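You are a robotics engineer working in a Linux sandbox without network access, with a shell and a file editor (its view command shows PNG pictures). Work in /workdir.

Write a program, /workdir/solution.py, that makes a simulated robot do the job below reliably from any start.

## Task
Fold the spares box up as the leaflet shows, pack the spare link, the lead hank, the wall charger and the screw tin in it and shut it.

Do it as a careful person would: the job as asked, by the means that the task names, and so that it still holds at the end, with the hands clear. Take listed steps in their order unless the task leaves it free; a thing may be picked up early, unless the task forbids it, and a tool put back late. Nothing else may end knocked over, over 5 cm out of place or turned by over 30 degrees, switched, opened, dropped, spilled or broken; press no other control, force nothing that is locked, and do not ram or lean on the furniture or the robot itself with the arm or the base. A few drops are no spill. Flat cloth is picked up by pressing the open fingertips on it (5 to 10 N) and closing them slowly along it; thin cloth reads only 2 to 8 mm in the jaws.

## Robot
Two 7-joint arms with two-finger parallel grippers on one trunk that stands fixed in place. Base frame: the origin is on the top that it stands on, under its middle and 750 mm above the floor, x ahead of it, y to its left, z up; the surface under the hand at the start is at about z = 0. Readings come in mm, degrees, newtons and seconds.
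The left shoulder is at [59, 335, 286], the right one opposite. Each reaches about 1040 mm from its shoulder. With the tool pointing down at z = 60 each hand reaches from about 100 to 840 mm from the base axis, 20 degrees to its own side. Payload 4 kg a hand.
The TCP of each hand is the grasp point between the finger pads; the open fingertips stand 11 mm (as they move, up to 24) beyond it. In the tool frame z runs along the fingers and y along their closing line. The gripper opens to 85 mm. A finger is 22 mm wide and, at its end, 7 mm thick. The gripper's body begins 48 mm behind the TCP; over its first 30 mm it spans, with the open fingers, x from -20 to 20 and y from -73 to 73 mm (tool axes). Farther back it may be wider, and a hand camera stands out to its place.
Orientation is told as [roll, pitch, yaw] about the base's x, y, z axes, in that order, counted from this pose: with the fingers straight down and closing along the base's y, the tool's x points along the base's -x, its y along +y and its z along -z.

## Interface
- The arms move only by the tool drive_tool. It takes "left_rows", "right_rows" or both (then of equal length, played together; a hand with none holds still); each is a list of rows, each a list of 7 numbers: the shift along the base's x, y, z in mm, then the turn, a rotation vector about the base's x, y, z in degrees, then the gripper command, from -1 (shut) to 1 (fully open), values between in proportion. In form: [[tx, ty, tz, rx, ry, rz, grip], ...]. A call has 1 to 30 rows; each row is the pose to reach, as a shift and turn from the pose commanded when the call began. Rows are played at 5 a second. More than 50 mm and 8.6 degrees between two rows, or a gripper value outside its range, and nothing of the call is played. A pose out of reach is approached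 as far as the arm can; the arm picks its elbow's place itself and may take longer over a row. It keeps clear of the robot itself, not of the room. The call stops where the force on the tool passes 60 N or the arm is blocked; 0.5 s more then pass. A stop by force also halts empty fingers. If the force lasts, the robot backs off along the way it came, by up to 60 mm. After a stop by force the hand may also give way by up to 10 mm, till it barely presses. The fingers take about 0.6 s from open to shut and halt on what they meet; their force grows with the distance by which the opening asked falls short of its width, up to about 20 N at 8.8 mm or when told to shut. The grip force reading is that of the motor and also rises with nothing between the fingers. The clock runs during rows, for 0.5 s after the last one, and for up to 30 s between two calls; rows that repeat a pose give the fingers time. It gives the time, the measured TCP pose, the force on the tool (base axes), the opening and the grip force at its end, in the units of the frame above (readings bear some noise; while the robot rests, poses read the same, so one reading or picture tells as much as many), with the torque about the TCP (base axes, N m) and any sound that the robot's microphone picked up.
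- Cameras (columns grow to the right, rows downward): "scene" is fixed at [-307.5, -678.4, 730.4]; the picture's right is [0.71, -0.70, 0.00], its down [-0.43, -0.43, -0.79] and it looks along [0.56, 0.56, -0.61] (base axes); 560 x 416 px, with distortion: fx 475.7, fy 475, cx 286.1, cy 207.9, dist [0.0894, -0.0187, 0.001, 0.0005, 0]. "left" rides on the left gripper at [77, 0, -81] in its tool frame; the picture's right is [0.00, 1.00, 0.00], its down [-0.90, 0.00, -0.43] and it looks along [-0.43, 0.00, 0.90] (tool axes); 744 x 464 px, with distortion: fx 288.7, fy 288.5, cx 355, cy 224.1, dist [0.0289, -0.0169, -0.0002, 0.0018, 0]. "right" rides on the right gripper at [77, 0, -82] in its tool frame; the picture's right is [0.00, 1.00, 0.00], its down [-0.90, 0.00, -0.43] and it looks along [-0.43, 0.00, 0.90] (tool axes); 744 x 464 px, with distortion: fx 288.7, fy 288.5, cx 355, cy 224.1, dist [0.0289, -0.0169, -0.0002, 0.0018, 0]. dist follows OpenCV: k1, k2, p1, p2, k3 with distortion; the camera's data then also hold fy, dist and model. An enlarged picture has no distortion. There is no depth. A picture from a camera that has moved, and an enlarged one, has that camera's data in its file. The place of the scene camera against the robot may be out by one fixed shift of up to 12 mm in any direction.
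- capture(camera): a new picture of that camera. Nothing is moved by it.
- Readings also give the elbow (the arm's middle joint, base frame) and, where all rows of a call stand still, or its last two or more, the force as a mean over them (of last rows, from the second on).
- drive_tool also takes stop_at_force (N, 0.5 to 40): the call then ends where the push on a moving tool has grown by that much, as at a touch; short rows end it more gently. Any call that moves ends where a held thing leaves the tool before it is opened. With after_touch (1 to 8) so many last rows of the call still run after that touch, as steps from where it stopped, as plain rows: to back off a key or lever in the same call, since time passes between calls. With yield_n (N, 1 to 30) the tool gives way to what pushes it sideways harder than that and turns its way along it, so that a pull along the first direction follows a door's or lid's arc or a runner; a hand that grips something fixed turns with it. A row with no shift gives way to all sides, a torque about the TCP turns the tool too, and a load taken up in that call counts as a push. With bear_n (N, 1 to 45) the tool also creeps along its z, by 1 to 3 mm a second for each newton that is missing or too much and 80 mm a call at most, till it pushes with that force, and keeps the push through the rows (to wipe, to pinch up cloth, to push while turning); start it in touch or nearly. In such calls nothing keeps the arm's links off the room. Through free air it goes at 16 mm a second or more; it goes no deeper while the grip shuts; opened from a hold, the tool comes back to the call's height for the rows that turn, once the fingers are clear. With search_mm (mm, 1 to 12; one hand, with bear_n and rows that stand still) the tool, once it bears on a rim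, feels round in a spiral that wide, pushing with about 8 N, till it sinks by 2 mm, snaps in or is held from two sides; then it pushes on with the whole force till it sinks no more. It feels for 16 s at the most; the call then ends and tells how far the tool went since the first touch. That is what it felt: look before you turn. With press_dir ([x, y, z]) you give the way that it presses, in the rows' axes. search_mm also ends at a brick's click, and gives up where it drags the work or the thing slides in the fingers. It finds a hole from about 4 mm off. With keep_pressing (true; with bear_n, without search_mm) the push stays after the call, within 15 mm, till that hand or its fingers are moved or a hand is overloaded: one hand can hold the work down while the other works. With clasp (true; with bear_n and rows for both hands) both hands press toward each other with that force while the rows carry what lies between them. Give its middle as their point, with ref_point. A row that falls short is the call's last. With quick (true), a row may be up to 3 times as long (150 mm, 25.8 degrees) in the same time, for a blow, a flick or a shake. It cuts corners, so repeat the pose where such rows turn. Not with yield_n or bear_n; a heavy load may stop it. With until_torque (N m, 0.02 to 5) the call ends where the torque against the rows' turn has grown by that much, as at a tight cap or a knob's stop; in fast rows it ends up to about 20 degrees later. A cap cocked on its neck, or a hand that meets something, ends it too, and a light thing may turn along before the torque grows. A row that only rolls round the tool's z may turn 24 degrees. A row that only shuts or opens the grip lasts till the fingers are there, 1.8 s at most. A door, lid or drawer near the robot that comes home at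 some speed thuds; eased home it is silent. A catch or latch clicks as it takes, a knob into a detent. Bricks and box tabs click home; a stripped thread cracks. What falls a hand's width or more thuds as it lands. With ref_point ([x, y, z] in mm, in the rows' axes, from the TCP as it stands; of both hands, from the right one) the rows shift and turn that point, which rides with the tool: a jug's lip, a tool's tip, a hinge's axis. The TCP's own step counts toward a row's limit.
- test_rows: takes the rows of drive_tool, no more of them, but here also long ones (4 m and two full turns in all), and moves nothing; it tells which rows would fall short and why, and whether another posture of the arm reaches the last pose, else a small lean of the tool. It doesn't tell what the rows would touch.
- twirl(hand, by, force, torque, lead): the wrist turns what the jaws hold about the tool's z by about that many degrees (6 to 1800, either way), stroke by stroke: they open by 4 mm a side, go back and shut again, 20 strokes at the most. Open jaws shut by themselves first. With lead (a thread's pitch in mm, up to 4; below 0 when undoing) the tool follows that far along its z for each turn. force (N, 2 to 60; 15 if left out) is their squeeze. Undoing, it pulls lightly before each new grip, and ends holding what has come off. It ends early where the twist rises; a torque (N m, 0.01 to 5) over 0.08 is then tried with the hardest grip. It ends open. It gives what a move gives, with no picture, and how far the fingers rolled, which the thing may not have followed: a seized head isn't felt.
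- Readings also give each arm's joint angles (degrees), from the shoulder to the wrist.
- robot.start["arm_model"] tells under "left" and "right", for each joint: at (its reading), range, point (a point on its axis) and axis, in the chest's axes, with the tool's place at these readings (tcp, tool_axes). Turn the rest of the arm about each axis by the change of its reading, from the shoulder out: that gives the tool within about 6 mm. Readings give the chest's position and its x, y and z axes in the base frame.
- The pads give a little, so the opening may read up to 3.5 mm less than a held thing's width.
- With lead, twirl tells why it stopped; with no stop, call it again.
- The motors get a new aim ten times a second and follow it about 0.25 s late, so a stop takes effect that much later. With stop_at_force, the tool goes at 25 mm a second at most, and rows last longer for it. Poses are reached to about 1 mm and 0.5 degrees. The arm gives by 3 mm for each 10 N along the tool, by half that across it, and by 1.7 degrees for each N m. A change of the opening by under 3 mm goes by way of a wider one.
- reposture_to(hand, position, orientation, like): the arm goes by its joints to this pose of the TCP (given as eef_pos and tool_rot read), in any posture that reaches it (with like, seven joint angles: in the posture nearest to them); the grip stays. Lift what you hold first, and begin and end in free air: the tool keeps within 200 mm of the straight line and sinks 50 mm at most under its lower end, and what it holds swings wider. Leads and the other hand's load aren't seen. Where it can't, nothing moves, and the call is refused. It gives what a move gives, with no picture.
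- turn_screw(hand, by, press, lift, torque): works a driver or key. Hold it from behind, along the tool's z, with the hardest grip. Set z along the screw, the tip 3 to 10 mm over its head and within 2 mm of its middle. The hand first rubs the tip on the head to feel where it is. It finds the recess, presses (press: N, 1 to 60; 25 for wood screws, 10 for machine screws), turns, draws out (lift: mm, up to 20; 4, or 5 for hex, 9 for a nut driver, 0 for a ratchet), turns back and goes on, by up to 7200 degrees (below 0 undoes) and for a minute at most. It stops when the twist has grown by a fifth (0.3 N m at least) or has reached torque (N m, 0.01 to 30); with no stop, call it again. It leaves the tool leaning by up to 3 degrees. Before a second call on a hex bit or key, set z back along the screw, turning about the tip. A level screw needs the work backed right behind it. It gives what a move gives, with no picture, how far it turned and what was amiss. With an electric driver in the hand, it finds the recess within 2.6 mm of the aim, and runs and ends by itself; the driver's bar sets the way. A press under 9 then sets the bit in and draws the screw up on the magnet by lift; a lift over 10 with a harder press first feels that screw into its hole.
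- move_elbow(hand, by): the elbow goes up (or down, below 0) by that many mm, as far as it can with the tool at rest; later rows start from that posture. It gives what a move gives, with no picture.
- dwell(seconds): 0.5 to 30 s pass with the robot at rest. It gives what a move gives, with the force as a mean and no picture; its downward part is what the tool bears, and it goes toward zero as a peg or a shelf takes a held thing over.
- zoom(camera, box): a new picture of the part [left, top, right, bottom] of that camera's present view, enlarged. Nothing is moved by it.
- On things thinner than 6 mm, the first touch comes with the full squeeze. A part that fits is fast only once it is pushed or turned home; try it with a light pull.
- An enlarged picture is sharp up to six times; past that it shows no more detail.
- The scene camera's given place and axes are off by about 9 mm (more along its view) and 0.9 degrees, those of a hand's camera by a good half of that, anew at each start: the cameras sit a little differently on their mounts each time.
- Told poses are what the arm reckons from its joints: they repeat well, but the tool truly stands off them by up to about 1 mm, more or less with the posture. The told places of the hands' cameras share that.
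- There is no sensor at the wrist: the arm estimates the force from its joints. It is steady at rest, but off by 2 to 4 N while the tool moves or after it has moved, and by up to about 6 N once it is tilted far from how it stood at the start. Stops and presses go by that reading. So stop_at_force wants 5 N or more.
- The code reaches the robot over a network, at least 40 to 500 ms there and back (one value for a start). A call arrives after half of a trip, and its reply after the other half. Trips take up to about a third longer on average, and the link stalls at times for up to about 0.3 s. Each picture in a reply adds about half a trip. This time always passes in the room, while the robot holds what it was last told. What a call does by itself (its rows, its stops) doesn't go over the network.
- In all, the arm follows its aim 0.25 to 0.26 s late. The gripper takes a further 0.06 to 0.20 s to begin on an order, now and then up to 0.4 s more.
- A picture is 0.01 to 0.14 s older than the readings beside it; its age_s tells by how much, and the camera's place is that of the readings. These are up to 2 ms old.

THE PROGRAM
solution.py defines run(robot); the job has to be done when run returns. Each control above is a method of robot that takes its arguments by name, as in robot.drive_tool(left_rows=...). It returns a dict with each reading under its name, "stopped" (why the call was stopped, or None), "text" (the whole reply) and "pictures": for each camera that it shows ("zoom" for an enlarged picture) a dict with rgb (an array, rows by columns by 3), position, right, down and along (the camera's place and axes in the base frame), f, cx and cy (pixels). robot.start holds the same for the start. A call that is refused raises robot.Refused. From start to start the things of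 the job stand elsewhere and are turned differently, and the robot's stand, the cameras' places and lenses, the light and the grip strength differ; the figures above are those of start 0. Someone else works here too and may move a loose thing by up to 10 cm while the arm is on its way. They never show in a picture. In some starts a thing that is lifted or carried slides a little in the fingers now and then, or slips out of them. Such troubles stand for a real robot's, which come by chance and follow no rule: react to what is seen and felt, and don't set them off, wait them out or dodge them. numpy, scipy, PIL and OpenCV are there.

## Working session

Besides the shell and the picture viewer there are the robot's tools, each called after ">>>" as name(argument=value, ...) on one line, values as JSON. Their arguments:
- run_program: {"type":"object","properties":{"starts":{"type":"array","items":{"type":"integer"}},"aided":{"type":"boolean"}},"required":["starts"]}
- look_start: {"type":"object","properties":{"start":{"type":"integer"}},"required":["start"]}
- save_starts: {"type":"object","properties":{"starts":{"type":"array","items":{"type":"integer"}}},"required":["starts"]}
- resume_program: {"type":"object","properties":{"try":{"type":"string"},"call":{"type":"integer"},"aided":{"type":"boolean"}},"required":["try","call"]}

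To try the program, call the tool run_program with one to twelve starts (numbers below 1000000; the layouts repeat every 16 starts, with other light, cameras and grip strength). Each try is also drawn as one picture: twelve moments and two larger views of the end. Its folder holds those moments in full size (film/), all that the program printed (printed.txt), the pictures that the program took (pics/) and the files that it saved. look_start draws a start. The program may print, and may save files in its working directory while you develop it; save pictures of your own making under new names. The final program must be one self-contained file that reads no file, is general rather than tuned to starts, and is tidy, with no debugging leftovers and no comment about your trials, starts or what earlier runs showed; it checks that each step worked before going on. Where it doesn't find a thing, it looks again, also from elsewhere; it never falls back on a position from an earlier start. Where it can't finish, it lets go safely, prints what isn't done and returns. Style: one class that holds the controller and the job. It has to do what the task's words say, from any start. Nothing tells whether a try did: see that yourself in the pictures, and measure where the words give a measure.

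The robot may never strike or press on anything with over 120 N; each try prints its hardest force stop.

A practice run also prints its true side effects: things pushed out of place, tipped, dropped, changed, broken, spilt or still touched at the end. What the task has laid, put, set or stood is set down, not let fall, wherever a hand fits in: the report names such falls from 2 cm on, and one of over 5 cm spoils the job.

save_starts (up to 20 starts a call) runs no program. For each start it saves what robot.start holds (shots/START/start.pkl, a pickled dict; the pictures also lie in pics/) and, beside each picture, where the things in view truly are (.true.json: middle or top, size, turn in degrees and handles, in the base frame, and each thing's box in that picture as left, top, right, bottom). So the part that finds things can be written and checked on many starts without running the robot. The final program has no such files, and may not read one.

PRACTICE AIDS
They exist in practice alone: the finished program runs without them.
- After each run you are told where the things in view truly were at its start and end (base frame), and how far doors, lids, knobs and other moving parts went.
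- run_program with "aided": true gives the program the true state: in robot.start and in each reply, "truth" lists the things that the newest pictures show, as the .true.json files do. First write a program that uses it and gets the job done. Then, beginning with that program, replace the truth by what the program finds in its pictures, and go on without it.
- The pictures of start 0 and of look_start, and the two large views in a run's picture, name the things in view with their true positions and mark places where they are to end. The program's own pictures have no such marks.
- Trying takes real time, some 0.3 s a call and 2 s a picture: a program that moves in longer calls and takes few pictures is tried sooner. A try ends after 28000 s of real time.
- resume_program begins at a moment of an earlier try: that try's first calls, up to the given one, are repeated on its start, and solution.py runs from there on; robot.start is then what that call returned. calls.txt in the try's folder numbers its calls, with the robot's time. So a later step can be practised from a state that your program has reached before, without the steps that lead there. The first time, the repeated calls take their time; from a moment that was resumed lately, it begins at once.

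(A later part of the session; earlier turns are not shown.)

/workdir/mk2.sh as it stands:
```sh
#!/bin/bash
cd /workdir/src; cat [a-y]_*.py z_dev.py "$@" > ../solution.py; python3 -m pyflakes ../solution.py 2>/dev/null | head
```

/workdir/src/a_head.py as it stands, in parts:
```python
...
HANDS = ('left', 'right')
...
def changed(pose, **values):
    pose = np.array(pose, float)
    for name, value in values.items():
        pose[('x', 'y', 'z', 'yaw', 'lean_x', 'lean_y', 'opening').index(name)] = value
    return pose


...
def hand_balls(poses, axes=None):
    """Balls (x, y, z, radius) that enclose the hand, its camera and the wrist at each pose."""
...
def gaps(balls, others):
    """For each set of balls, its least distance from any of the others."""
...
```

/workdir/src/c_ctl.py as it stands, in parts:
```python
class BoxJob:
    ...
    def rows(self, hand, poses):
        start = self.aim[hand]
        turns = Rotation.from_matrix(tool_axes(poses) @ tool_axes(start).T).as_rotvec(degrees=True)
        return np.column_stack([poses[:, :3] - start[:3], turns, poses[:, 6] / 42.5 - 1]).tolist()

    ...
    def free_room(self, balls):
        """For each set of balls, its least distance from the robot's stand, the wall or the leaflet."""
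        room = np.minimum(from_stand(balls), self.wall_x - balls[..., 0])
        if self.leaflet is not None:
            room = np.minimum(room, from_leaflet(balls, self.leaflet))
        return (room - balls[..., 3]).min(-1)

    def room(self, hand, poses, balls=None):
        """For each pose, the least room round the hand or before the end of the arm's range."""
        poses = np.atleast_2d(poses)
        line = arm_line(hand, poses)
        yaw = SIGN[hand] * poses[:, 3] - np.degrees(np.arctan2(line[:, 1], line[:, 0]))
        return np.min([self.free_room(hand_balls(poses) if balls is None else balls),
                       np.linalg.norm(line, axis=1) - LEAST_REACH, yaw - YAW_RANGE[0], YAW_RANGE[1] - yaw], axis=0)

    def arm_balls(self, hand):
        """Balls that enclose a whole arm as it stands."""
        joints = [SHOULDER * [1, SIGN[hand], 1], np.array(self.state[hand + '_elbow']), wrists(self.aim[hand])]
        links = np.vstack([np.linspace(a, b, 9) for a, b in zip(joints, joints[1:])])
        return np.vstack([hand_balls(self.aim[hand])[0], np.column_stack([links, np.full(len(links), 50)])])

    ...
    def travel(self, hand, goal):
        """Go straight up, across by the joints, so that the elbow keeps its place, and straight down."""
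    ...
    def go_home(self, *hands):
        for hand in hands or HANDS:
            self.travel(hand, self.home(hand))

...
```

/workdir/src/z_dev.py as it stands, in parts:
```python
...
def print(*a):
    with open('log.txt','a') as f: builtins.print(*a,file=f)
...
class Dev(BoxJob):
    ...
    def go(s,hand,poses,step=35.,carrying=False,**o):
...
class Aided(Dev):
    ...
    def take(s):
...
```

```bash
cd /workdir; for s in 2 0; do echo "#### $s"; sed -n '/== fold the inner wall/,$p' runs/061_start$s/log.txt | grep -v "^[a-z_ ,]*:\|^left_\|^right_\|^chest\|^head" | cut -c1-190 | sed -n '/cast/,$p' | head -75; done
```

```text
#### 2
  cast left start [-124.   -35.    30.4  270.    -4.8    0.    60. ] hold [ 24.6  28.3  26.  225.   16.    8.    0. ] box [ 201.9   11.4 -178.8] cpu 3.1
 326 r swing True [ 210. -190.  330.   -0.] -> [177.8 -17.4 140.   46.2 -15.8  -8.3] dt 7.4 e [-0.2 -0.3 -0.6 -0.2  0.1 -0. ] dq [-1.  1. -0. -1.  1.  0. -1.]
 328 r p(25,28,126) e(0,-0,0) F(1,0,1) w0 g30   >> 
 330 r p(25,28,28) e(0,-0,9) F(0,3,31) w0 g28   >> 
 331 r p(25,28,28) e(0,-0,10) F(0,4,34) w0 g28   >> 
 338 l swing True [210. 190. 330.   0.] -> [325.1  49.  140.   91.2   4.8   0.1] dt 6.8 e [-0.3 -0.3 -0.5 -0.1  0.  -0.2] dq [ 1.  1.  1. -1.  0.  0.  0.]
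 340 l p(-124,-35,30) e(0,-0,-0) F(1,1,-1) w60 g0   >> 
 343 l p(-115,-38,22) e(-12,-3,2) F(-20,-5,0) w62 g10   >>  box[ 198.    11.6 -177.7]
 345 l p(-115,-39,32) e(-13,-4,3) F(-20,-7,1) w63 g11   >> h1=2 h2=7 h3=7 box[ 196.4   11.4 -177.2]
 346 l p(-111,-38,40) e(-12,-3,5) F(-19,-4,7) w63 g12   >> h1=-0 h2=15 h3=17
 347 l p(-103,-37,45) e(-12,-2,6) F(-18,-6,11) w63 g12   >> h3=31
 348 l p(-92,-37,48) e(-8,-2,8) F(-13,-6,15) w63 g11   >> h2=9 h3=54
 349 l p(-81,-36,47) e(-6,-1,9) F(-7,-5,22) w63 g12   >> h2=4 h3=78
 351 l p(-119,-35,29) e(0,0,-0) F(2,2,0) w60 g0   >> h2=-0 h3=27
 353 l p(-89,-35,47) e(-1,0,1) F(-3,3,-1) w61 g1   >> h1=6 h2=8 h3=63
 354 l p(-73,-34,46) e(-3,1,2) F(-6,3,3) w61 g3   >> h1=4 h2=12 h3=90
 355 l p(-60,-34,34) e(-1,1,3) F(-4,2,6) w61 g3   >> eLF=74 eRF=74 h1=-0 h3=134
 356 l p(-56,-34,28) e(-1,1,3) F(-3,2,7) w61 g3   >> eRF=71 h2=10 h3=155
 358 l p(-93,-35,53) e(0,0,-0) F(2,2,0) w60 g0   >> SR=63 eLF=70 eRF=65 h2=3 h3=79
 360 l p(-92,-34,140) e(1,0,-0) F(-0,2,-0) w0 g29   >> 
 367 l swing True [289.3  47.7 140.   91.2] -> [210. 190. 330.   0.  12.   0.] dt 7.2 e [ 0.3  0.1  0.3  0.2 -0.2 -0.1] dq [-2. -0. -1. -0.  0.  0.  0.]
 369 r p(20,28,140) e(-0,-0,0) F(2,1,1) w0 g30   >>  box[ 198.4   11.4 -177.2]
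 373 r swing True [177.8 -17.4 140.   46.2] -> [ 210. -190.  330.   -0.   12.   -0.] dt 3.8 e [-0.1 -0.2  0.7  0.1 -0.2 -0.2] dq [-0. -0.  0.  0.  0.  0.  0.]
  seen {'h2': 2.8, 'h3': 78.9, 'SL': 73.3, 'eLF': 69.7, 'eLB': 90.0, 'SR': 63.4, 'eRF': 64.9, 'eRB': 89.7}
== fold the front wall call 153
  cast right start [-92.3  55.   41.4  90.   -4.8   0.   60. ] hold [ 24.6  21.7  26.  270.   16.   -8.    0. ] box [ 198.4   11.5 -177.3] cpu 3.4
 388 l swing True [210. 190. 330.   0.] -> [174.8 -11.4 140.   92.7 -16.4   7.2] dt 14.6 e [-0.4 -0.3 -0.1 -0.2 -0.1 -0.1] dq [ 2.  1.  2. -1.  0. -0.  1.]
 389 l p(25,22,126) e(0,0,-0) F(1,1,1) w0 g29   >> 
 391 l p(25,21,27) e(0,-0,8) F(1,-3,24) w0 g28   >> 
 392 l p(25,21,27) e(0,-0,11) F(1,-4,34) w0 g28   >> 
 399 r swing True [ 210. -190.  330.   -0.] -> [293.2 -39.1 140.  -87.3   4.8   0.2] dt 6.8 e [ 0.  -0.1 -0.3  0.1 -0.   0.2] dq [ 1.  1.  1. -1.  0.  0.  0.]
 401 r p(-92,55,41) e(0,-0,-1) F(0,-2,-0) w60 g0   >> 
 404 r p(-81,56,21) e(-9,1,1) F(-18,0,-0) w62 g8   >> h1=2 h3=82
 406 r p(-67,56,51) e(-6,1,3) F(-11,0,4) w62 g6   >> h1=45 h2=5 box[ 196.6   10.4 -177.9]
 408 r p(-41,55,68) e(-2,-0,-0) F(-4,-0,1) w61 g3   >> SL=72 SR=68 eLF=98 eRF=100 h1=93 h2=3 h3=73
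 411 r p(-55,55,68) e(-1,0,0) F(-2,-1,1) w33 g2   >> eLF=106 eRF=104 h1=95
 412 r p(-53,55,67) e(3,0,11) F(6,3,29) w35 g8   >> SR=70 eLF=103 h3=82
 414 r p(-47,55,68) e(0,0,0) F(-1,0,6) w31 g4 stopped in row 4 (right hand): the force on the tool passed its limit   >> SR=72 eLF=93 eRF=93 h1=92 h3=87 box[ 193.4   10.6 -178.6]
While trying to fold the front wall: stopped in row 4 (right hand): the force on the tool passed its limit at 60 N (the readings are from after the stop); the commanded pose is now the measu
right joints allow a turn about the tool's z of: [270.0, -210.0]
stopped in row 4 (right hand): the force on the tool passed its limit at 60 N (the readings are from after the stop); the commanded pose is now the measured one
 415 r p(-47,55,74) e(1,-0,-2) F(-0,-1,0) w33 g0   >> eLF=82 eRF=82 h1=70
 416 l p(26,22,34) e(0,0,-1) F(0,0,1) w0 g29   >> h1=67 box[ 191.6   10.6 -178.6]
 418 r p(-46,54,138) e(1,-0,-2) F(0,-1,-1) w0 g30   >> eLF=74 eRF=74 h1=52 h3=79 box[ 189.4   10.2 -179.1]
 425 r swing True [246.8 -41.4 140.  -86.9] -> [ 210. -190.  330.   -0.   12.   -0.] dt 7.2 e [-0.3 -0.4  0.1 -0.3 -0.1 -0.2] dq [-2. -0. -1.  0. -0.  0.  0.]
 427 l p(25,22,139) e(-1,0,-1) F(2,1,-2) w0 g29   >> 
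 438 l swing True [172.4 -11.4 140.   92.4] -> [210. 190. 330.   0.  12.   0.] dt 10.6 e [ 0.2  0.   0.   0.2 -0.1 -0.3] dq [ 1. -0.  0. -0.  0.  0. -0.]
  seen {'h1': 52.3, 'h2': 2.9, 'h3': 79.4, 'SL': 72.3, 'eLF': 73.8, 'eLB': 89.9, 'SR': 72.2, 'eRF': 73.8, 'eRB': 89.6}
  cast right start [-92.3  35.   41.4 270.   -4.8   0.   60. ] hold [ 18.  -55.   27.1 180.    0.    0.    0. ] box [ 189.4   10.3 -179.2] cpu 3.0
 445 l swing True [210. 190. 330.   0.] -> [170.5  65.  140.    0.8   0.    0. ] dt 7.1 e [-0.4  0.  -0.6  0.2 -0.2 -0.1] dq [ 1.  1.  1. -1.  1.  0. -1.]
 446 l p(18,-55,127) e(0,-0,-0) F(0,1,1) w0 g29   >> 
 448 l p(18,-55,26) e(0,0,6) F(1,-0,20) w0 g28   >> 
 449 l p(18,-55,26) e(0,0,11) F(2,-2,34) w0 g28   >> 
 464 r swing True [ 210. -190.  330.   -0.] -> [ 282.1  -23.4  140.  -269.2    4.8    0.1] dt 15.5 e [ 0.2  0.4  0.2  0.3 -0.1 -0.1] dq [ 2.  0.  2. -0. -1. -0.  2.]
 466 r p(-92,35,41) e(-0,0,-1) F(0,-2,2) w60 g0   >> 
 469 r p(-72,35,21) e(-0,0,2) F(-3,-1,3) w61 g1   >> eLF=70 eRF=70 h1=46
 471 r p(-61,35,49) e(0,-0,-0) F(-3,0,-1) w60 g0   >> eLF=77 eRF=77 h1=59
 474 r p(-41,35,67) e(-2,-0,-0) F(-6,1,-2) w61 g2   >> eLF=103 eRF=103 h1=94
 476 r p(-55,35,67) e(-1,-0,-0) F(-2,1,1) w34 g2   >> SR=70 eLF=106 eRF=107
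 477 r p(-54,34,67) e(1,-1,10) F(4,2,23) w34 g5   >> eLF=100 eRF=101 h3=84
 479 r p(-49,34,66) e(4,-1,21) F(9,8,53) w33 g13   >> SR=73 h3=88
 480 r p(-49,34,69) e(0,0,0) F(0,1,10) w21 g9 stopped in row 3 (right hand): the force on the tool passed its limit   >> eLF=89 eRF=89 h1=86 h3=95 box[ 177.6   10.6 -179.7]
While trying to fold the front wall: stopped in row 3 (right hand): the force on the tool passed its limit at 64 N (the readings are from after the stop); the commanded pose is now the measu
right joints allow a turn about the tool's z of: [90.0, -170.0]
stopped in row 3 (right hand): the force on the tool passed its limit at 64 N (the readings are from after the stop); the commanded pose is now the measured one
 482 r p(-50,34,74) e(-1,-0,-3) F(-1,-1,1) w30 g0   >> SL=74 eLF=84 eRF=84 h1=75
 482 l p(19,-55,34) e(-0,-0,-0) F(2,1,-0) w0 g29   >> 
 484 r p(-50,34,137) e(-1,-0,-3) F(-2,0,-0) w0 g31   >> eLF=76 eRF=76 h1=54 h3=79
 500 r swing True [ 239.   -23.1  140.  -269.1] -> [ 210. -190.  330.   -0.   12.   -0.] dt 15.8 e [ 0.2  0.1 -0.5  0.1 -0.2 -0.1] dq [-5. -0. -4. -0. -0. -0.  1.]
 502 l p(18,-55,140) e(-0,-0,-0) F(1,1,-1) w0 g29   >> 
 505 l swing True [169.8  64.5 140.    0.9] -> [210. 190. 330.   0.  12.   0.] dt 3.5 e [ 0.1  0.2 -0.2  0.2 -0.   0.3] dq [-2. -0. -1.  0. -0. -0.  1.]
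  seen {'h1': 53.7, 'h2': 2.7, 'h3': 79.4, 'SL': 73.9, 'eLF': 75.6, 'eLB': 89.8, 'SR': 73.9, 'eRF': 75.6, 'eRB': 89.5}
  cast right start [-92.3  12.   41.4  90.   -4.8   0.   60. ] hold [ 24.7 -55.   26.2 180.   16.    0.    0. ] box [ 177.4   10.4 -179.7] cpu 2.9
 514 l swing True [210. 190. 330.   0.] -> [152.4  65.3 140.    0.3 -16.   -0.1] dt 9.0 e [-0.1  0.1  0.2 -0.  -0.2 -0.1] dq [-1.  1. -1. -1.  1.  0. -0.]
 515 l p(25,-56,126) e(0,-1,-0) F(1,2,1) w0 g29   >> 
#### 0
  cast right start [-124.    12.    30.4  270.    -4.8    0.    60. ] hold [ 24.6  31.6  25.3 180.   16.   16.    0. ] box [211.   69.   -8.4] cpu 8.4
 451 l swing True [210. 190. 330.   0.] -> [239.9  96.6 140.  171.6  18.2  13.5] dt 11.3 e [ 0.5  0.2 -0.4 -0.1  0.1  0.2] dq [ 1.  1.  2. -1.  0.  0.  1.]
 453 l p(24,31,125) e(-0,-0,-0) F(0,2,2) w0 g16   >> 
 456 l p(24,32,28) e(-0,0,9) F(-4,3,29) w0 g10   >> 
 457 l p(24,32,27) e(-0,0,11) F(-4,3,36) w0 g11   >> 
 467 r swing True [ 210. -190.  330.   -0.] -> [ 90.1  99.  140.  -98.4  -4.7   0.7] dt 9.9 e [ 0.1 -0.2  0.   0.2 -0.2  0.1] dq [ 1.  1.  1. -1.  0.  0.  0.]
 469 r p(-124,12,30) e(-0,0,-0) F(0,-1,-1) w60 g0   >> 
 473 r p(-114,12,20) e(-11,0,0) F(-15,-2,2) w64 g9   >>  box[213.2  68.4  -8.1]
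 474 r p(-113,12,30) e(-11,-0,1) F(-15,-1,1) w64 g9   >> h2=6 h3=6 box[214.8  68.   -7.9]
 476 r p(-110,12,37) e(-11,-0,2) F(-17,-2,2) w65 g10   >> h2=12 h3=12
 477 r p(-102,12,42) e(-11,0,3) F(-15,-2,8) w65 g10   >> h2=20 h3=23
 478 r p(-92,12,45) e(-8,-0,5) F(-13,-3,12) w65 g10   >> h3=43
 480 r p(-80,12,45) e(-5,-0,7) F(-6,-5,17) w65 g9   >> h2=11 h3=71
 482 r p(-119,12,29) e(-0,0,-0) F(1,-1,0) w60 g0   >> h2=4 h3=25
 484 r p(-90,12,47) e(-2,-0,1) F(-4,-1,1) w61 g2   >> h1=3 h2=13 h3=60
 486 r p(-73,12,46) e(-2,0,2) F(-5,-1,3) w62 g3   >> h2=17 h3=89
 487 r p(-60,12,35) e(-1,0,3) F(-2,-0,4) w61 g3   >> eRF=75 h1=-0 h3=132
 488 r p(-56,13,27) e(-1,1,2) F(-3,-1,4) w61 g2   >> eLF=81 eRF=70 h2=15 h3=154
 490 r p(-92,12,53) e(0,-0,0) F(1,-1,-0) w60 g0   >> SR=64 eLF=74 eRF=66 h2=7 h3=80
 493 r p(-93,12,140) e(-0,0,0) F(1,-2,-0) w0 g14   >> 
 502 r swing True [125.1  93.6 140.  -98.4] -> [ 210. -190.  330.   -0.   12.   -0.] dt 9.5 e [ 0.   0.1  0.  -0.1 -0.1 -0. ] dq [-4. -0. -4. -0. -0.  0.  1.]
 504 l p(20,32,140) e(-0,-0,-0) F(-0,2,-1) w0 g17   >> 
 514 l swing True [239.9  96.6 140.  171.6] -> [210. 190. 330.   0.  12.   0.] dt 9.9 e [ 0.3  0.1  0.6 -0.1 -0.1  0.2] dq [-0. -0.  0. -0.  0.  0.  1.]
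  seen {'h2': 6.9, 'h3': 79.6, 'SL': 84.0, 'eLF': 73.8, 'eLB': 91.4, 'SR': 63.8, 'eRF': 66.2, 'eRB': 91.3}
== fold the front wall call 180
  cast left start [-92.3 -12.   41.4  90.   -4.8   0.   60. ] hold [ 24.6 -31.6  25.3 270.   16.  -16.    0. ] box [215.   68.3  -7.7] cpu 3.4
 526 r swing True [ 210. -190.  330.   -0.] -> [235.1  33.7 140.  -97.7  13.7 -18. ] dt 11.8 e [-0.1  0.3  0.2  0.  -0.  -0. ] dq [ 1.  1.  1. -1.  1. -0.  0.]
 527 r p(24,-32,125) e(-1,0,-0) F(-1,0,0) w0 g15   >> 
 530 r p(24,-32,28) e(-1,-0,9) F(-3,-2,23) w0 g10   >> 
 531 r p(24,-32,28) e(-1,-0,13) F(-4,-4,34) w0 g10   >> 
 540 l swing True [210. 190. 330.   0.] -> [121.9  68.8 140.   82.3  -4.8   0.6] dt 8.5 e [-0.1  0.2  0.  -0.  -0.  -0.3] dq [-0.  1.  0. -1.  0.  0. -0.]
 542 l p(-93,-12,42) e(-1,0,0) F(1,1,2) w60 g0   >> 
 546 l p(-78,-11,20) e(-7,1,0) F(-15,1,4) w64 g9   >>  box[217.2  68.6  -8.1]
 548 l p(-67,-10,48) e(-5,2,-0) F(-13,1,6) w64 g8   >> SL=82 h1=40 h2=10 h3=83 box[219.6  69.   -8.7]
 551 l p(-41,-12,67) e(-1,-0,-1) F(-6,2,-1) w62 g4   >> SL=78 SR=67 eLF=106 eRF=105 h1=93 h2=6 h3=72
 553 l p(-54,-12,67) e(-1,0,-0) F(-2,1,3) w34 g2   >> SL=75 eLF=112 eRF=107
 556 l p(-51,-12,66) e(4,-0,9) F(5,3,25) w36 g7   >> SR=71 eLF=119 eRF=111 h1=97 h3=78
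 560 l p(-52,-13,46) e(2,-1,2) F(1,1,6) w39 g1   >> SL=73 SR=73 eLF=82 eRF=82 h1=71 h2=8 h3=92 box[235.   66.6  -7.2]
 562 l p(-60,-13,38) e(1,-1,1) F(0,1,6) w45 g0   >> eLF=79 eRF=79 h1=61 h3=96
 564 l p(-63,-13,37) e(1,-1,1) F(1,2,5) w46 g1   >> h1=58
 565 l p(-62,-13,37) e(-0,-1,1) F(0,2,5) w45 g1   >> 
 568 r p(20,-33,139) e(-1,0,-1) F(-0,-0,-1) w0 g14   >> eLF=77 eRF=77 h3=98
 570 r swing True [235.1  33.7 140.  -97.7] -> [235.1  33.7 240.  -97.7  13.7 -18. ] dt 2.2 e [ 0.1 -0.3  0.7 -0.1 -0.1  0.1] dq [-0.  1. -0. -1.  1.  0. -1.]
REFUSED reposture_to it found no way there; nothing moved
 570 r swing False [235.1  33.7 240.  -97.7] -> [ 144.5   -9.7  140.  -277.7   -1.9  -13.9] dt 0.0 e [ 90.7  43.1 100.7 179.9  15.4  -4.1] dq [-50.   6. -31. -27. -11.  32. 205.]
REFUSED reposture_to it found no way there; nothing moved
 570 r swing False [235.1  33.7 240.  -97.7] -> [ 144.5   -9.7  140.  -277.7   -1.9  -13.9] dt 0.0 e [ 90.7  43.1 100.7 179.9  15.4  -4.1] dq [-50.   6. -31. -27. -11.  32. 205.]
 582 r swing True [235.1  33.7 240.  -97.7] -> [ 144.5   -9.7  240.  -277.7   -1.9  -13.9] dt 12.6 e [-0.1 -0.   0.3  0.3  0.   0.2] dq [-24.   1. -23.  -1.  -0.   0.   1.]
REFUSED reposture_to it found no way there; nothing moved
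 582 r swing False [ 144.5   -9.7  240.  -277.7] -> [ 144.5   -9.7  140.  -277.7   -1.9  -13.9] dt 0.0 e [ -0.1  -0.  100.3   0.3   0.    0.2] dq [-21. -12. -20. -12.   1.  24.  -1.]
REFUSED reposture_to it found no way there; nothing moved
 582 r swing False [ 144.5   -9.7  240.  -277.7] -> [ 144.5   -9.7  140.  -277.7   -1.9  -13.9] dt 0.0 e [ -0.1  -0.  100.3   0.3   0.    0.2] dq [-21. -12. -20. -12.   1.  24.  -1.]
REFUSED reposture_to it found no way there; nothing moved
 582 r swing False [ 144.5   -9.7  240.  -277.7] -> [ 144.5   -9.7  140.  -277.7   -1.9  -13.9] dt 0.0 e [ -0.1  -0.  100.3   0.3   0.    0.2] dq [-21. -12. -20. -12.   1.  24.  -1.]
REFUSED reposture_to it found no way there; nothing moved
 582 r swing False [ 144.5   -9.7  240.  -277.7] -> [ 144.5   -9.7  140.  -277.7   -1.9  -13.9] dt 0.0 e [ -0.1  -0.  100.3   0.3   0.    0.2] dq [-21. -12. -20. -12.   1.  24.  -1.]
REFUSED reposture_to it found no way there; nothing moved
 582 r swing False [ 144.5   -9.7  240.  -277.7] -> [ 144.5   -9.7  140.  -277.7   -1.9  -13.9] dt 0.0 e [ -0.1  -0.  100.3   0.3   0.    0.2] dq [-21. -12. -20. -12.   1.  24.  -1.]
 587 r swing True [ 144.5   -9.7  240.  -277.7] -> [ 144.5   -9.7  340.  -277.7   -1.9  -13.9] dt 4.7 e [ 0.5 -0.2  0.2  0.3 -0.1  0.1] dq [-3.  0. -3. -0. -0.  0.  1.]
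 589 r swing True [ 144.5   -9.7  340.  -277.7] -> [ 144.5   -9.7  240.  -277.7   -1.9  -13.9] dt 2.1 e [ 0.2  0.2  0.1 -0.3  0.2 -0. ] dq [-5.  0. -4. -0. -1.  0.  1.]
REFUSED reposture_to it found no way there; nothing moved
 589 r swing False [ 144.5   -9.7  240.  -277.7] -> [ 144.5   -9.7  140.  -277.7   -1.9  -13.9] dt 0.0 e [  0.2   0.2 100.1  -0.3   0.2  -0. ] dq [ -3. -12.  -2. -12.   1.  24.  -1.]
REFUSED reposture_to it found no way there; nothing moved
 589 r swing False [ 144.5   -9.7  240.  -277.7] -> [ 144.5   -9.7  140.  -277.7   -1.9  -13.9] dt 0.0 e [  0.2   0.2 100.1  -0.3   0.2  -0. ] dq [ -3. -12.  -2. -12.   1.  24.  -1.]
REFUSED reposture_to it found no way there; nothing moved
 589 r swing False [ 144.5   -9.7  240.  -277.7] -> [ 144.5   -9.7  140.  -277.7   -1.9  -13.9] dt 0.0 e [  0.2   0.2 100.1  -0.3   0.2  -0. ] dq [ -3. -12.  -2. -12.   1.  24.  -1.]
REFUSED reposture_to it found no way there; nothing moved
 589 r swing False [ 144.5   -9.7  240.  -277.7] -> [ 144.5   -9.7  140.  -277.7   -1.9  -13.9] dt 0.0 e [  0.2   0.2 100.1  -0.3   0.2  -0. ] dq [ -3. -12.  -2. -12.   1.  24.  -1.]
REFUSED reposture_to it found no way there; nothing moved
 589 r swing False [ 144.5   -9.7  240.  -277.7] -> [ 144.5   -9.7  140.  -277.7   -1.9  -13.9] dt 0.0 e [  0.2   0.2 100.1  -0.3   0.2  -0. ] dq [ -3. -12.  -2. -12.   1.  24.  -1.]
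 594 r swing True [ 144.5   -9.7  240.  -277.7] -> [ 144.5   -9.7  340.  -277.7   -1.9  -13.9] dt 4.9 e [ 0.2 -0.3  0.6 -0.3  0.2 -0.1] dq [-6.  0. -5. -0. -1.  0.  1.]
 596 r swing True [ 144.5   -9.7  340.  -277.7] -> [ 144.5   -9.7  240.  -277.7   -1.9  -13.9] dt 2.2 e [ 0.1 -0.3  0.  -0.3  0.2  0.1] dq [-7.  0. -7. -0. -1.  0.  1.]
REFUSED reposture_to it found no way there; nothing moved
 596 r swing False [ 144.5   -9.7  240.  -277.7] -> [ 144.5   -9.7  140.  -277.7   -1.9  -13.9] dt 0.0 e [  0.1  -0.3 100.   -0.3   0.2   0.1] dq [ -5. -12.  -4. -12.   1.  24.  -1.]
While trying to fold the front wall: the right hand has no free way.
```

```bash
cd /workdir; for r in 055 056 057; do echo "### $r"; sed -n '/== fold the front wall/,/== fold the left lid/p' runs/${r}_start9/log.txt | cut -c1-170 | head -50; done
```

```text
### 055
### 056
### 057
```

```bash
cd /workdir; for r in 054 055 056 057; do echo "### $r"; grep -n "h1=[2-9][0-9]" runs/${r}_start9/log.txt | head -2;  done; for r in 055 056 057; do echo "### $r"; n=$(grep -n "h1=[2-9][0-9]" runs/${r}_start9/log.txt | head -1 | cut -d: -f1); [ -n "$n" ] && sed -n "$((n>6?n-6:1)),$((n+22))p" runs/${r}_start9/log.txt | cut -c1-170; done; diff <(sed -n '/def roll_work/,/def press_tabs/p' runs/057_start9/solution.py) <(sed -n '/def roll_work/,/def press_tabs/p' solution.py)
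```

```text
### 054
### 055
### 056
79: 384 l p(-68,38,48) e(-7,3,-0) F(-11,3,2) w62 g6   >> SR=80 eRF=74 h1=38 box[235.   31.8  -2.4]
80: 386 l p(-42,35,66) e(-3,0,-2) F(-7,0,-5) w61 g4   >> eLF=92 eRF=92 h1=91 h3=80
### 057
7: 388 l p(-68,38,49) e(-6,3,0) F(-11,4,1) w62 g6   >> SR=80 eRF=74 h1=40 h2=3 box[235.4  31.8  -2.6]
8: 391 l p(-41,35,66) e(-2,0,-1) F(-9,-0,-5) w61 g3   >> eLF=100 eRF=97 h1=92 h3=80
### 055
### 056
calls 99
  cast left start [-92.3  35.   41.4 270.   -4.8   0.   60. ] hold [ 24.6  -3.3  26.  180.   16.   -8.    0. ] box [230.6  29.4  -1.4] cpu 3.2
 368 r p(25,-3,36) e(1,-0,-0) F(-0,-1,1) w0 g32   >> 
 369 r p(25,-4,28) e(0,-0,16) F(-5,-10,40) w0 g30   >> 
 379 l p(-92,35,40) e(0,-0,-1) F(1,0,1) w60 g0   >> 
 382 l p(-80,36,20) e(-9,1,1) F(-17,-1,6) w63 g10   >> h3=84
 384 l p(-68,38,48) e(-7,3,-0) F(-11,3,2) w62 g6   >> SR=80 eRF=74 h1=38 box[235.   31.8  -2.4]
 386 l p(-42,35,66) e(-3,0,-2) F(-7,0,-5) w61 g4   >> eLF=92 eRF=92 h1=91 h3=80
 388 l p(-56,36,66) e(-2,1,-1) F(-4,1,-1) w34 g3   >> SL=81 eLF=110 eRF=103
 391 l p(-58,35,61) e(-1,-0,0) F(-1,-1,2) w34 g1   >> eLF=88 eRF=87 h1=82 h3=100 box[239.4  31.4  -2.8]
 392 l p(-55,36,57) e(1,1,0) F(0,1,5) w34 g1   >> h2=4 h3=111
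 393 l p(-51,36,51) e(1,1,1) F(2,1,4) w34 g1   >> SL=83 SR=83 h1=88 h3=121
 395 l p(-49,36,46) e(6,1,1) F(10,3,2) w33 g10   >> h3=126
 397 l p(-54,35,40) e(4,0,1) F(8,2,6) w24 g4   >> SL=87 SR=87 eLF=90 eRF=90 h1=91 h2=13 h3=134
 398 l p(-55,35,38) e(6,0,2) F(12,4,10) w19 g12   >> h2=25 h3=131
 400 l p(-59,35,35) e(5,0,-0) F(10,2,3) w13 g25   >> h2=44 h3=127 box[237.6  31.6  -2.1]
 404 l p(-64,35,76) e(-0,-0,-0) F(1,-1,0) w0 g29   >> eLF=82 eRF=82 h1=35 h2=25 h3=87
 406 l p(-64,36,75) e(-0,1,-1) F(0,1,-0) w0 g29   >> h1=32
 415 l p(89,261,330) e(0,0,-0) F(-0,-1,0) w0 g29   >> h1=39 h3=80
 423 r p(103,-319,330) e(-0,-0,-0) F(-0,-0,-0) w0 g32   >>  box[235.9  30.7  -2.4]
  seen {'h1': 38.8, 'h2': 23.1, 'h3': 80.4, 'SL': 86.8, 'eLF': 81.4, 'eLB': 90.8, 'SR': 86.7, 'eRF': 81.4, 'eRB': 89.7}
### 057
 360 l p(49,1,330) e(-1,0,0) F(-1,0,1) w0 g30   >> SL=83 SR=84 eLB=91 eLF=77 eRB=90 eRF=71 h3=80 box[230.6  29.4  -1.4]
  cast left start [-92.3  35.   41.4 270.   -4.8   0.   60. ] hold [ 24.6  -3.3  26.  180.   16.   -8.    0. ] box [230.6  29.4  -1.4] cpu 2.5
 372 r p(24,-2,36) e(-0,1,-0) F(-1,-1,0) w0 g32   >> 
 374 r p(24,-3,28) e(-1,0,16) F(-3,-9,40) w0 g30   >> 
 383 l p(-92,35,42) e(0,0,1) F(0,0,1) w60 g0   >> 
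 386 l p(-80,37,21) e(-8,2,1) F(-17,-0,4) w63 g9   >> h3=84 box[232.6  30.6  -2.1]
 388 l p(-68,38,49) e(-6,3,0) F(-11,4,1) w62 g6   >> SR=80 eRF=74 h1=40 h2=3 box[235.4  31.8  -2.6]
 391 l p(-41,35,66) e(-2,0,-1) F(-9,-0,-5) w61 g3   >> eLF=100 eRF=97 h1=92 h3=80
 394 l p(-54,36,67) e(-1,1,-0) F(-3,0,-1) w34 g1   >> SL=81 eLF=90 eRF=90 box[239.2  31.6  -3. ]
 396 l p(-55,36,57) e(1,1,1) F(0,2,4) w33 g1   >> h1=84 h3=110
 398 l p(-52,35,45) e(1,0,1) F(2,0,5) w30 g1   >> SL=84 SR=84 h1=90 h2=7 h3=129
 400 l p(-55,35,40) e(6,0,4) F(10,3,10) w20 g15   >> h2=29 h3=126
 402 l p(-58,35,37) e(5,-0,1) F(11,2,4) w13 g19   >> SL=86 SR=86 h2=46 h3=124
 403 l p(-59,35,36) e(3,-0,-0) F(8,1,1) w9 g35   >> h2=56
 410 r p(-61,-76,76) e(-1,-0,-1) F(-1,-1,0) w0 g32   >> h3=121 box[236.4  33.   -1.6]
 412 r p(-60,-76,69) e(-0,-0,12) F(-4,-8,40) w0 g30   >> h2=59
 413 l p(-61,35,36) e(1,0,-0) F(3,1,1) w12 g1   >> h2=69 h3=105
 414 l p(-62,36,36) e(-0,1,4) F(1,2,16) w9 g40   >> h3=110
 416 l p(-62,35,36) e(-0,0,-0) F(1,-1,1) w12 g0  heard: click, click >> SL=88 SR=88 h2=80 h3=99
 418 l p(-62,36,36) e(-0,1,3) F(-1,0,11) w9 g40   >> 
 419 l p(-62,36,36) e(0,1,-0) F(0,-1,1) w16 g0   >> h2=82
 420 r p(-60,-76,75) e(-0,-1,-1) F(-1,-2,-1) w0 g32   >> 
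 422 l p(-62,35,81) e(0,0,-0) F(1,-1,-1) w26 g0   >> 
  seen {'h1': 89.3, 'h2': 81.3, 'h3': 97.5, 'SL': 88.6, 'eLF': 89.5, 'eLB': 90.8, 'SR': 88.6, 'eRF': 89.5, 'eRB': 89.7}
calls 38
== fold the left lid wing call 38
  cast left start [176.   97.7  30.4   0.    0.    4.8  60. ] hold [185.  -53.4  26.9 315.    0.   -8.    0. ] box [235.9  33.6  -1.2] cpu 0.3
 452 r p(185,-53,36) e(-0,0,-1) F(-0,0,-0) w0 g32   >> 
 454 r p(185,-53,27) e(-0,-0,14) F(-7,-5,31) w0 g30   >> 
```

```bash
cd /workdir; for s in 0 1 2 5; do grep "seen\|cast" runs/061_start$s/log.txt | cut -c1-170 | head -16; echo; done; cat > src/t5.py <<'E'
def run(robot):
    c=Aided(robot); c.verbose=False; c.take(); c.box=None
    for h in HANDS:
        if c.aim[h][2]<330: c.go(h,[changed(c.aim[h],z=330)])
    c.go_home()
    import re
    def first_short(h,poses):
        r=robot.test_rows(**{h+'_rows':c.rows(h,np.array(poses))}); m=re.search(r'fall short: row (\d+)',r['text'])
        return (int(m.group(1))-1 if m else None), r['text'][-130:]
    for yaw in (270,90,0,180):
        c.travel('left',np.array([200,40,140,yaw,0,0,60.]))
        for y in (0,40,63):
            for z in (21,40):
                P=[np.array([x,y,z,yaw,0,0,60.]) for x in [200,*range(176,60,-4)][:30]]
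                k,t=first_short('left',P)
                if k is not None: print(yaw,y,z,'x',P[k][0],'my room',c.room('left',P[k]),c.free_room(hand_balls(P[k])),t)
                else: print(yaw,y,z,'free; my room',c.free_room(hand_balls(P[-1])))
    c.travel('left',np.array([200,60,45,270,0,0,10.]))
    for yaw in (0,-90,-180,-270):
        c.travel('right',np.array([230,-150,140,yaw,0,0,0.]))
        for z in (65,140):
          for lean in (0,-7):
            P=[np.array([230,y,z,yaw,0,lean,0.]) for y in range(-130,20,5)]
            for p in P: p[0]=200
            k,t=first_short('right',P)
            if k is not None: print('pair',yaw,z,lean,'y',P[k][1],'my gap',gaps(hand_balls(P[k]),c.arm_balls('left')),'room',c.room('right',P[k]),t)
E
./mk2.sh t5.py
```

```text
  cast left start [ 45.  112.1  30.4   0.    0.    4.8  60. ] hold [  0.  -50.   27.1 180.    0.    0.    0. ] box [210.6  11.    2.7] cpu 0.8
  seen {'SL': 84.5, 'eLF': -37.8, 'eLB': -37.8}
  cast right start [  20.  -112.1   30.4    0.     0.    -4.8   60. ] hold [23.3 56.6 26.  45.   8.  16.   0. ] box [210.6  11.2   2.6] cpu 0.7
  seen {'SL': 84.4, 'eLF': -37.7, 'eLB': -37.7, 'SR': 81.9, 'eRF': -36.0, 'eRB': -36.0}
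  cast right start [  89.1 -117.3   32.     0.     0.    -3.    36. ] hold [-25.   45.   27.1   0.    0.    0.    0. ] box [210.6  12.6   2.1] cpu 1.6
  seen {'SL': 84.4, 'eLF': -37.7, 'eLB': -37.7, 'SR': 80.3, 'eRF': -35.8, 'eRB': 91.5}
  cast right start [ -89.2 -114.8   30.1    0.     0.     3.    36. ] hold [ 25.   45.   27.1 135.    0.    0.    0. ] box [210.6  12.2   2. ] cpu 1.4
  seen {'SL': 84.4, 'eLF': -37.7, 'eLB': -37.7, 'SR': 72.0, 'eRF': 69.5, 'eRB': 91.4}
  cast left start [ 89.  118.3  32.    0.    0.    3.   36. ] hold [-25.  -45.   27.1   0.    0.    0.    0. ] box [211.8  10.8   2.4] cpu 1.7
  seen {'SL': 80.7, 'eLF': -37.4, 'eLB': 91.5, 'SR': 72.0, 'eRF': 69.5, 'eRB': 91.4}
  cast left start [-85.6 114.6  28.8   0.    9.   -6.   36. ] hold [ 28.3 -48.3  26.7   0.    8.   -8.    0. ] box [211.6  11.2   2.6] cpu 1.6
  seen {'SL': 77.5, 'eLF': 73.8, 'eLB': 91.5, 'SR': 72.0, 'eRF': 69.5, 'eRB': 91.4}
  cast right start [-124.    12.    30.4  270.    -4.8    0.    60. ] hold [ 24.6  31.6  25.3 180.   16.   16.    0. ] box [211.   69.   -8.4] cpu 8.4
  seen {'h2': 6.9, 'h3': 79.6, 'SL': 84.0, 'eLF': 73.8, 'eLB': 91.4, 'SR': 63.8, 'eRF': 66.2, 'eRB': 91.3}
  cast left start [-92.3 -12.   41.4  90.   -4.8   0.   60. ] hold [ 24.6 -31.6  25.3 270.   16.  -16.    0. ] box [215.   68.3  -7.7] cpu 3.4

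  cast right start [  20.  -112.1   30.4    0.     0.    -4.8   60. ] hold [-20.   50.   27.1   0.    0.    0.    0. ] box [194.4  44.4  -0.3] cpu 0.7
  seen {'SR': 80.4, 'eRF': -35.4, 'eRB': -35.4}
  cast left start [ 45.  112.1  30.4   0.    0.    4.8  60. ] hold [  0.  -50.   27.1   0.    0.    0.    0. ] box [213.   64.2  -7.8] cpu 1.7
  seen {'SL': 80.7, 'eLF': -35.6, 'eLB': -35.6, 'SR': 80.4, 'eRF': -35.3, 'eRB': -35.4}
  cast left start [ 89.2 117.1  32.  180.    0.    3.   36. ] hold [-25.  -45.   27.1  45.    0.    0.    0. ] box [212.2  61.8  -8. ] cpu 1.9
  seen {'SL': 79.5, 'eLF': -32.3, 'eLB': 88.9, 'SR': 80.3, 'eRF': -35.3, 'eRB': -35.3}
  cast left start [-84.3 110.5  27.3   0.   14.   -9.   36. ] hold [ 28.3 -48.3  26.7 225.    8.   -8.    0. ] box [211.   64.8  -6.5] cpu 1.3
  seen {'SL': 75.0, 'eLF': 72.4, 'eLB': 88.9, 'SR': 80.3, 'eRF': -35.3, 'eRB': -35.3}
  cast right start [  92.7 -113.3   28.8  180.     9.     6.    36. ] hold [ 0.  45.  27.1  0.   0.   0.   0. ] box [212.4  85.2   0.2] cpu 1.9
  seen {'SL': 75.0, 'eLF': 72.3, 'eLB': 88.9, 'SR': 79.9, 'eRF': -33.8, 'eRB': 89.1}
  cast right start [ -84.1 -111.4   27.3    0.    14.     9.    36. ] hold [ 28.3  48.3  26.7 180.    8.    8.    0. ] box [212.4  84.2  -0.2] cpu 1.5
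  seen {'SL': 75.0, 'eLF': 72.3, 'eLB': 88.9, 'SR': 74.8, 'eRF': 72.0, 'eRB': 89.1}
  cast right start [-124.    12.    30.4  270.    -4.8    0.    60. ] hold [ 24.6  31.6  25.3 180.   16.   16.    0. ] box [212.6  84.2  -0.2] cpu 3.1
  seen {'h2': 5.0, 'h3': 78.5, 'SL': 72.9, 'eLF': 72.3, 'eLB': 88.8, 'SR': 72.6, 'eRF': 72.0, 'eRB': 89.0}
  cast left start [-92.3 -12.   41.4  90.   -4.8   0.   60. ] hold [ 24.6 -58.3  26.  180.   16.   -8.    0. ] box [217.4  84.2   0.2] cpu 3.8
  seen {'h1': 51.0, 'h2': 4.8, 'h3': 79.0, 'SL': 74.2, 'eLF': 74.5, 'eLB': 88.7, 'SR': 74.2, 'eRF': 74.5, 'eRB': 88.9}

  cast right start [-20.  112.1  30.4 180.    0.    4.8  60. ] hold [-23.3 -56.6  26.  225.   -8.  -16.    0. ] box [ 203.6   10.4 -177.9] cpu 0.8
  seen {'SL': 82.1, 'eLF': -36.6, 'eLB': -36.6}
  cast left start [ -45.  -112.1   30.4 -180.     0.    -4.8   60. ] hold [  0.   50.   27.1 180.    0.    0.    0. ] box [ 203.    11.6 -178.8] cpu 0.7
  seen {'SL': 82.1, 'eLF': -36.6, 'eLB': -36.6, 'SR': 81.5, 'eRF': -36.3, 'eRB': -36.3}
  cast left start [  85.7 -113.9   28.8  180.    -9.     6.    36. ] hold [-28.3  48.3  26.7 180.   -8.    8.    0. ] box [ 202.6   10.6 -178.6] cpu 1.8
  seen {'SL': 82.0, 'eLF': -36.5, 'eLB': -36.5, 'SR': 80.5, 'eRF': -36.4, 'eRB': 89.8}
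  cast left start [ -89.1 -117.5   32.   180.     0.    -3.    36. ] hold [ 25.   62.   27.1 180.    0.    0.    0. ] box [ 203.2   11.4 -178.8] cpu 1.4
  seen {'SL': 82.0, 'eLF': -36.5, 'eLB': -36.5, 'SR': 71.6, 'eRF': 68.7, 'eRB': 89.7}
  cast right start [ 89.1 115.2  30.1 180.    0.   -3.   36. ] hold [-25.  -45.   27.1 135.    0.    0.    0. ] box [ 202.4   12.6 -177.9] cpu 1.7
  seen {'SL': 80.5, 'eLF': -36.3, 'eLB': 90.1, 'SR': 71.6, 'eRF': 68.7, 'eRB': 89.7}
  cast right start [-89.1 117.5  32.  180.    0.    3.   36. ] hold [ 25.  -45.   27.1 180.    0.    0.    0. ] box [ 202.6   12.6 -177.9] cpu 1.6
  seen {'SL': 74.5, 'eLF': 69.8, 'eLB': 90.0, 'SR': 71.6, 'eRF': 68.6, 'eRB': 89.7}
  cast left start [-124.   -35.    30.4  270.    -4.8    0.    60. ] hold [ 24.6  28.3  26.  225.   16.    8.    0. ] box [ 201.9   11.4 -178.8] cpu 3.1
  seen {'h2': 2.8, 'h3': 78.9, 'SL': 73.3, 'eLF': 69.7, 'eLB': 90.0, 'SR': 63.4, 'eRF': 64.9, 'eRB': 89.7}
  cast right start [-92.3  55.   41.4  90.   -4.8   0.   60. ] hold [ 24.6  21.7  26.  270.   16.   -8.    0. ] box [ 198.4   11.5 -177.3] cpu 3.4
  seen {'h1': 52.3, 'h2': 2.9, 'h3': 79.4, 'SL': 72.3, 'eLF': 73.8, 'eLB': 89.9, 'SR': 72.2, 'eRF': 73.8, 'eRB': 89.6}

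  cast left start [ 45.  112.1  30.4   0.    0.    4.8  60. ] hold [-20.  -50.   27.1   0.    0.    0.    0. ] box [163.6 -36.4   3.8] cpu 0.8
  seen {'SL': 81.8, 'eLF': -36.3, 'eLB': -36.3}
  cast right start [  20.  -112.1   30.4    0.     0.    -4.8   60. ] hold [23.3 56.6 26.  45.   8.  16.   0. ] box [222.2  28.4  -0.1] cpu 2.2
  seen {'SL': 81.8, 'eLF': -36.3, 'eLB': -36.3, 'SR': 81.1, 'eRF': -35.9, 'eRB': -35.9}
  cast right start [  89.1 -114.8   30.1  180.     0.     3.    36. ] hold [-25.   45.   27.1   0.    0.    0.    0. ] box [221.8  30.4  -0.5] cpu 1.7
  seen {'SL': 81.8, 'eLF': -36.2, 'eLB': -36.3, 'SR': 80.3, 'eRF': -35.5, 'eRB': 89.7}
  cast right start [ -85.7 -113.5   28.8    0.     9.     6.    36. ] hold [25.  48.4 26.9  0.   0.   8.   0. ] box [222.   29.8  -0.7] cpu 1.6
  seen {'SL': 81.8, 'eLF': -36.2, 'eLB': -36.2, 'SR': 75.7, 'eRF': 71.8, 'eRB': 89.7}
  cast left start [ 89.1 117.4  32.    0.    0.    3.   36. ] hold [-25.  -45.   27.1   0.    0.    0.    0. ] box [222.2  29.6  -0.5] cpu 1.7
  seen {'SL': 80.3, 'eLF': -35.7, 'eLB': 90.1, 'SR': 75.7, 'eRF': 71.8, 'eRB': 89.7}
  cast left start [-85.7 113.6  28.8   0.    9.   -6.   36. ] hold [ 25.  -48.4  26.9   0.    0.   -8.    0. ] box [222.2  30.2  -0.7] cpu 1.5
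  seen {'SL': 75.1, 'eLF': 73.0, 'eLB': 90.1, 'SR': 75.7, 'eRF': 71.7, 'eRB': 89.7}
  cast right start [-124.    12.    30.4  270.    -4.8    0.    60. ] hold [ 24.6  31.6  25.3 180.   16.   16.    0. ] box [212.   68.8  -7.8] cpu 5.0
  seen {'h2': 5.9, 'h3': 78.7, 'SL': 81.3, 'eLF': 73.0, 'eLB': 90.0, 'SR': 72.9, 'eRF': 71.7, 'eRB': 89.6}
  cast left start [-92.3 -12.   41.4  90.   -4.8   0.   60. ] hold [ 24.6 -31.6  25.3 270.   16.  -16.    0. ] box [215.8  68.3  -7.5] cpu 3.4
  seen {'h1': 51.7, 'h2': 5.9, 'h3': 79.2, 'SL': 75.3, 'eLF': 75.6, 'eLB': 89.9, 'SR': 75.3, 'eRF': 75.6, 'eRB': 89.4}
```

>>> run_program(starts=[9], aided=true)

```text
start 9: the program ran to its end; ended at 89 s after 56 calls; force stops 0; side effects: none; picture: runs/062_start9/film.png
truly, at the start (base frame, mm): spares box middle [200.0, -16.0, 2.0], turned -96.0 degrees; spare link middle [132.0, 222.0, 8.0], turned 3.0 degrees; spares box inside top [201.0, -16.0, 3.0], turned -96.0 degrees; lead hank middle [270.0, 171.0, 11.0], turned -3.0 degrees; wall charger middle [55.0, -198.0, 11.0], turned -120.0 degrees; screw tin middle [130.0, -263.0, 9.0], turned -68.0 degrees; box leaflet middle [368.0, -372.0, 133.0], turned -87.0 degrees; spares box right lid wing middle [357.0, -139.0, 2.0], turned to 0.0 degrees (shut 90.0, open 0.0); spares box left lid wing middle [379.0, 72.0, 2.0], turned to 0.0 degrees (shut 90.0, open 0.0); spares box left back ear middle [296.0, 90.0, 2.0], turned to 0.0 degrees (shut 90.0, open 0.0); spares box right back ear middle [272.0, -140.0, 2.0], turned to 0.0 degrees (shut 90.0, open 0.0); spares box lid flap middle [441.0, -41.0, 2.0], turned to 0.0 degrees (shut 90.0, open 0.0); spares box lid middle [365.0, -33.0, 2.0], turned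 to -0.0 degrees (shut 90.0, open 0.0); spares box back wall middle [285.0, -25.0, 2.0], turned to -0.0 degrees (shut 90.0, open 0.0); spares box left side middle [212.0, 99.0, 2.0], turned to 0.0 degrees (shut 90.0, open 0.0); spares box right side middle [188.0, -131.0, 2.0], turned to 0.0 degrees (shut 90.0, open 0.0)
truly, at the end (base frame, mm): spares box middle [200.0, -16.0, 2.0], turned -96.0 degrees; spare link middle [132.0, 222.0, 8.0], turned 3.0 degrees; spares box inside top [201.0, -16.0, 3.0], turned -96.0 degrees; lead hank middle [270.0, 171.0, 11.0], turned -3.0 degrees; wall charger middle [55.0, -198.0, 11.0], turned -120.0 degrees; screw tin middle [130.0, -263.0, 9.0], turned -68.0 degrees; spares box left side middle [212.0, 99.0, 2.0], turned to 0.0 degrees (shut 90.0, open 0.0); spares box left front ear middle [125.0, 108.0, 2.0], turned to 0.0 degrees (shut 90.0, open 0.0); spares box left back ear middle [296.0, 90.0, 2.0], turned to 0.0 degrees (shut 90.0, open 0.0); spares box front wall middle [114.0, -7.0, 2.0], turned to -0.0 degrees (shut 90.0, open 0.0); spares box back wall middle [285.0, -25.0, 2.0], turned to -0.0 degrees (shut 90.0, open 0.0); spares box wall top middle [92.0, -5.0, 2.0], turned to -0.0 degrees (shut 90.0, open 0.0); spares box right back ear middle [272.0, -140.0, 2.0], turned to 0.0 degrees (shut 90.0, open 0.0); spares box right side middle [188.0, -131.0, 2.0], turned to 0.0 degrees (shut 90.0, open 0.0); spares box inner wall middle [70.0, -3.0, 2.0], turned to 0.0 degrees (shut 90.0, open 0.0); spares box left lid wing middle [379.0, 72.0, 2.0], turned to 0.0 degrees (shut 90.0, open 0.0)
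truly, parts that move: spares box right lid wing turns from 90 (shut) to 0 (open) degrees: 0 at the start, 0 to 0 on the way, 0 at the end; spares box left lid wing turns from 90 (shut) to 0 (open) degrees: 0 at the start, 0 to 0 on the way, 0 at the end; spares box left back ear turns from 90 (shut) to 0 (open) degrees: 0 at the start, 0 to 0 on the way, 0 at the end; spares box right back ear turns from 90 (shut) to 0 (open) degrees: 0 at the start, 0 to 0 on the way, 0 at the end; spares box lid flap turns from 90 (shut) to 0 (open) degrees: 0 at the start, 0 to 0 on the way, 0 at the end; spares box lid turns from 90 (shut) to 0 (open) degrees: -0 at the start, -0 to -0 on the way, -0 at the end; spares box back wall turns from 90 (shut) to 0 (open) degrees: -0 at the start, -0 to -0 on the way, -0 at the end; spares box left side turns from 90 (shut) to 0 (open) degrees: 0 at the start, 0 to 0 on the way, 0 at the end
```

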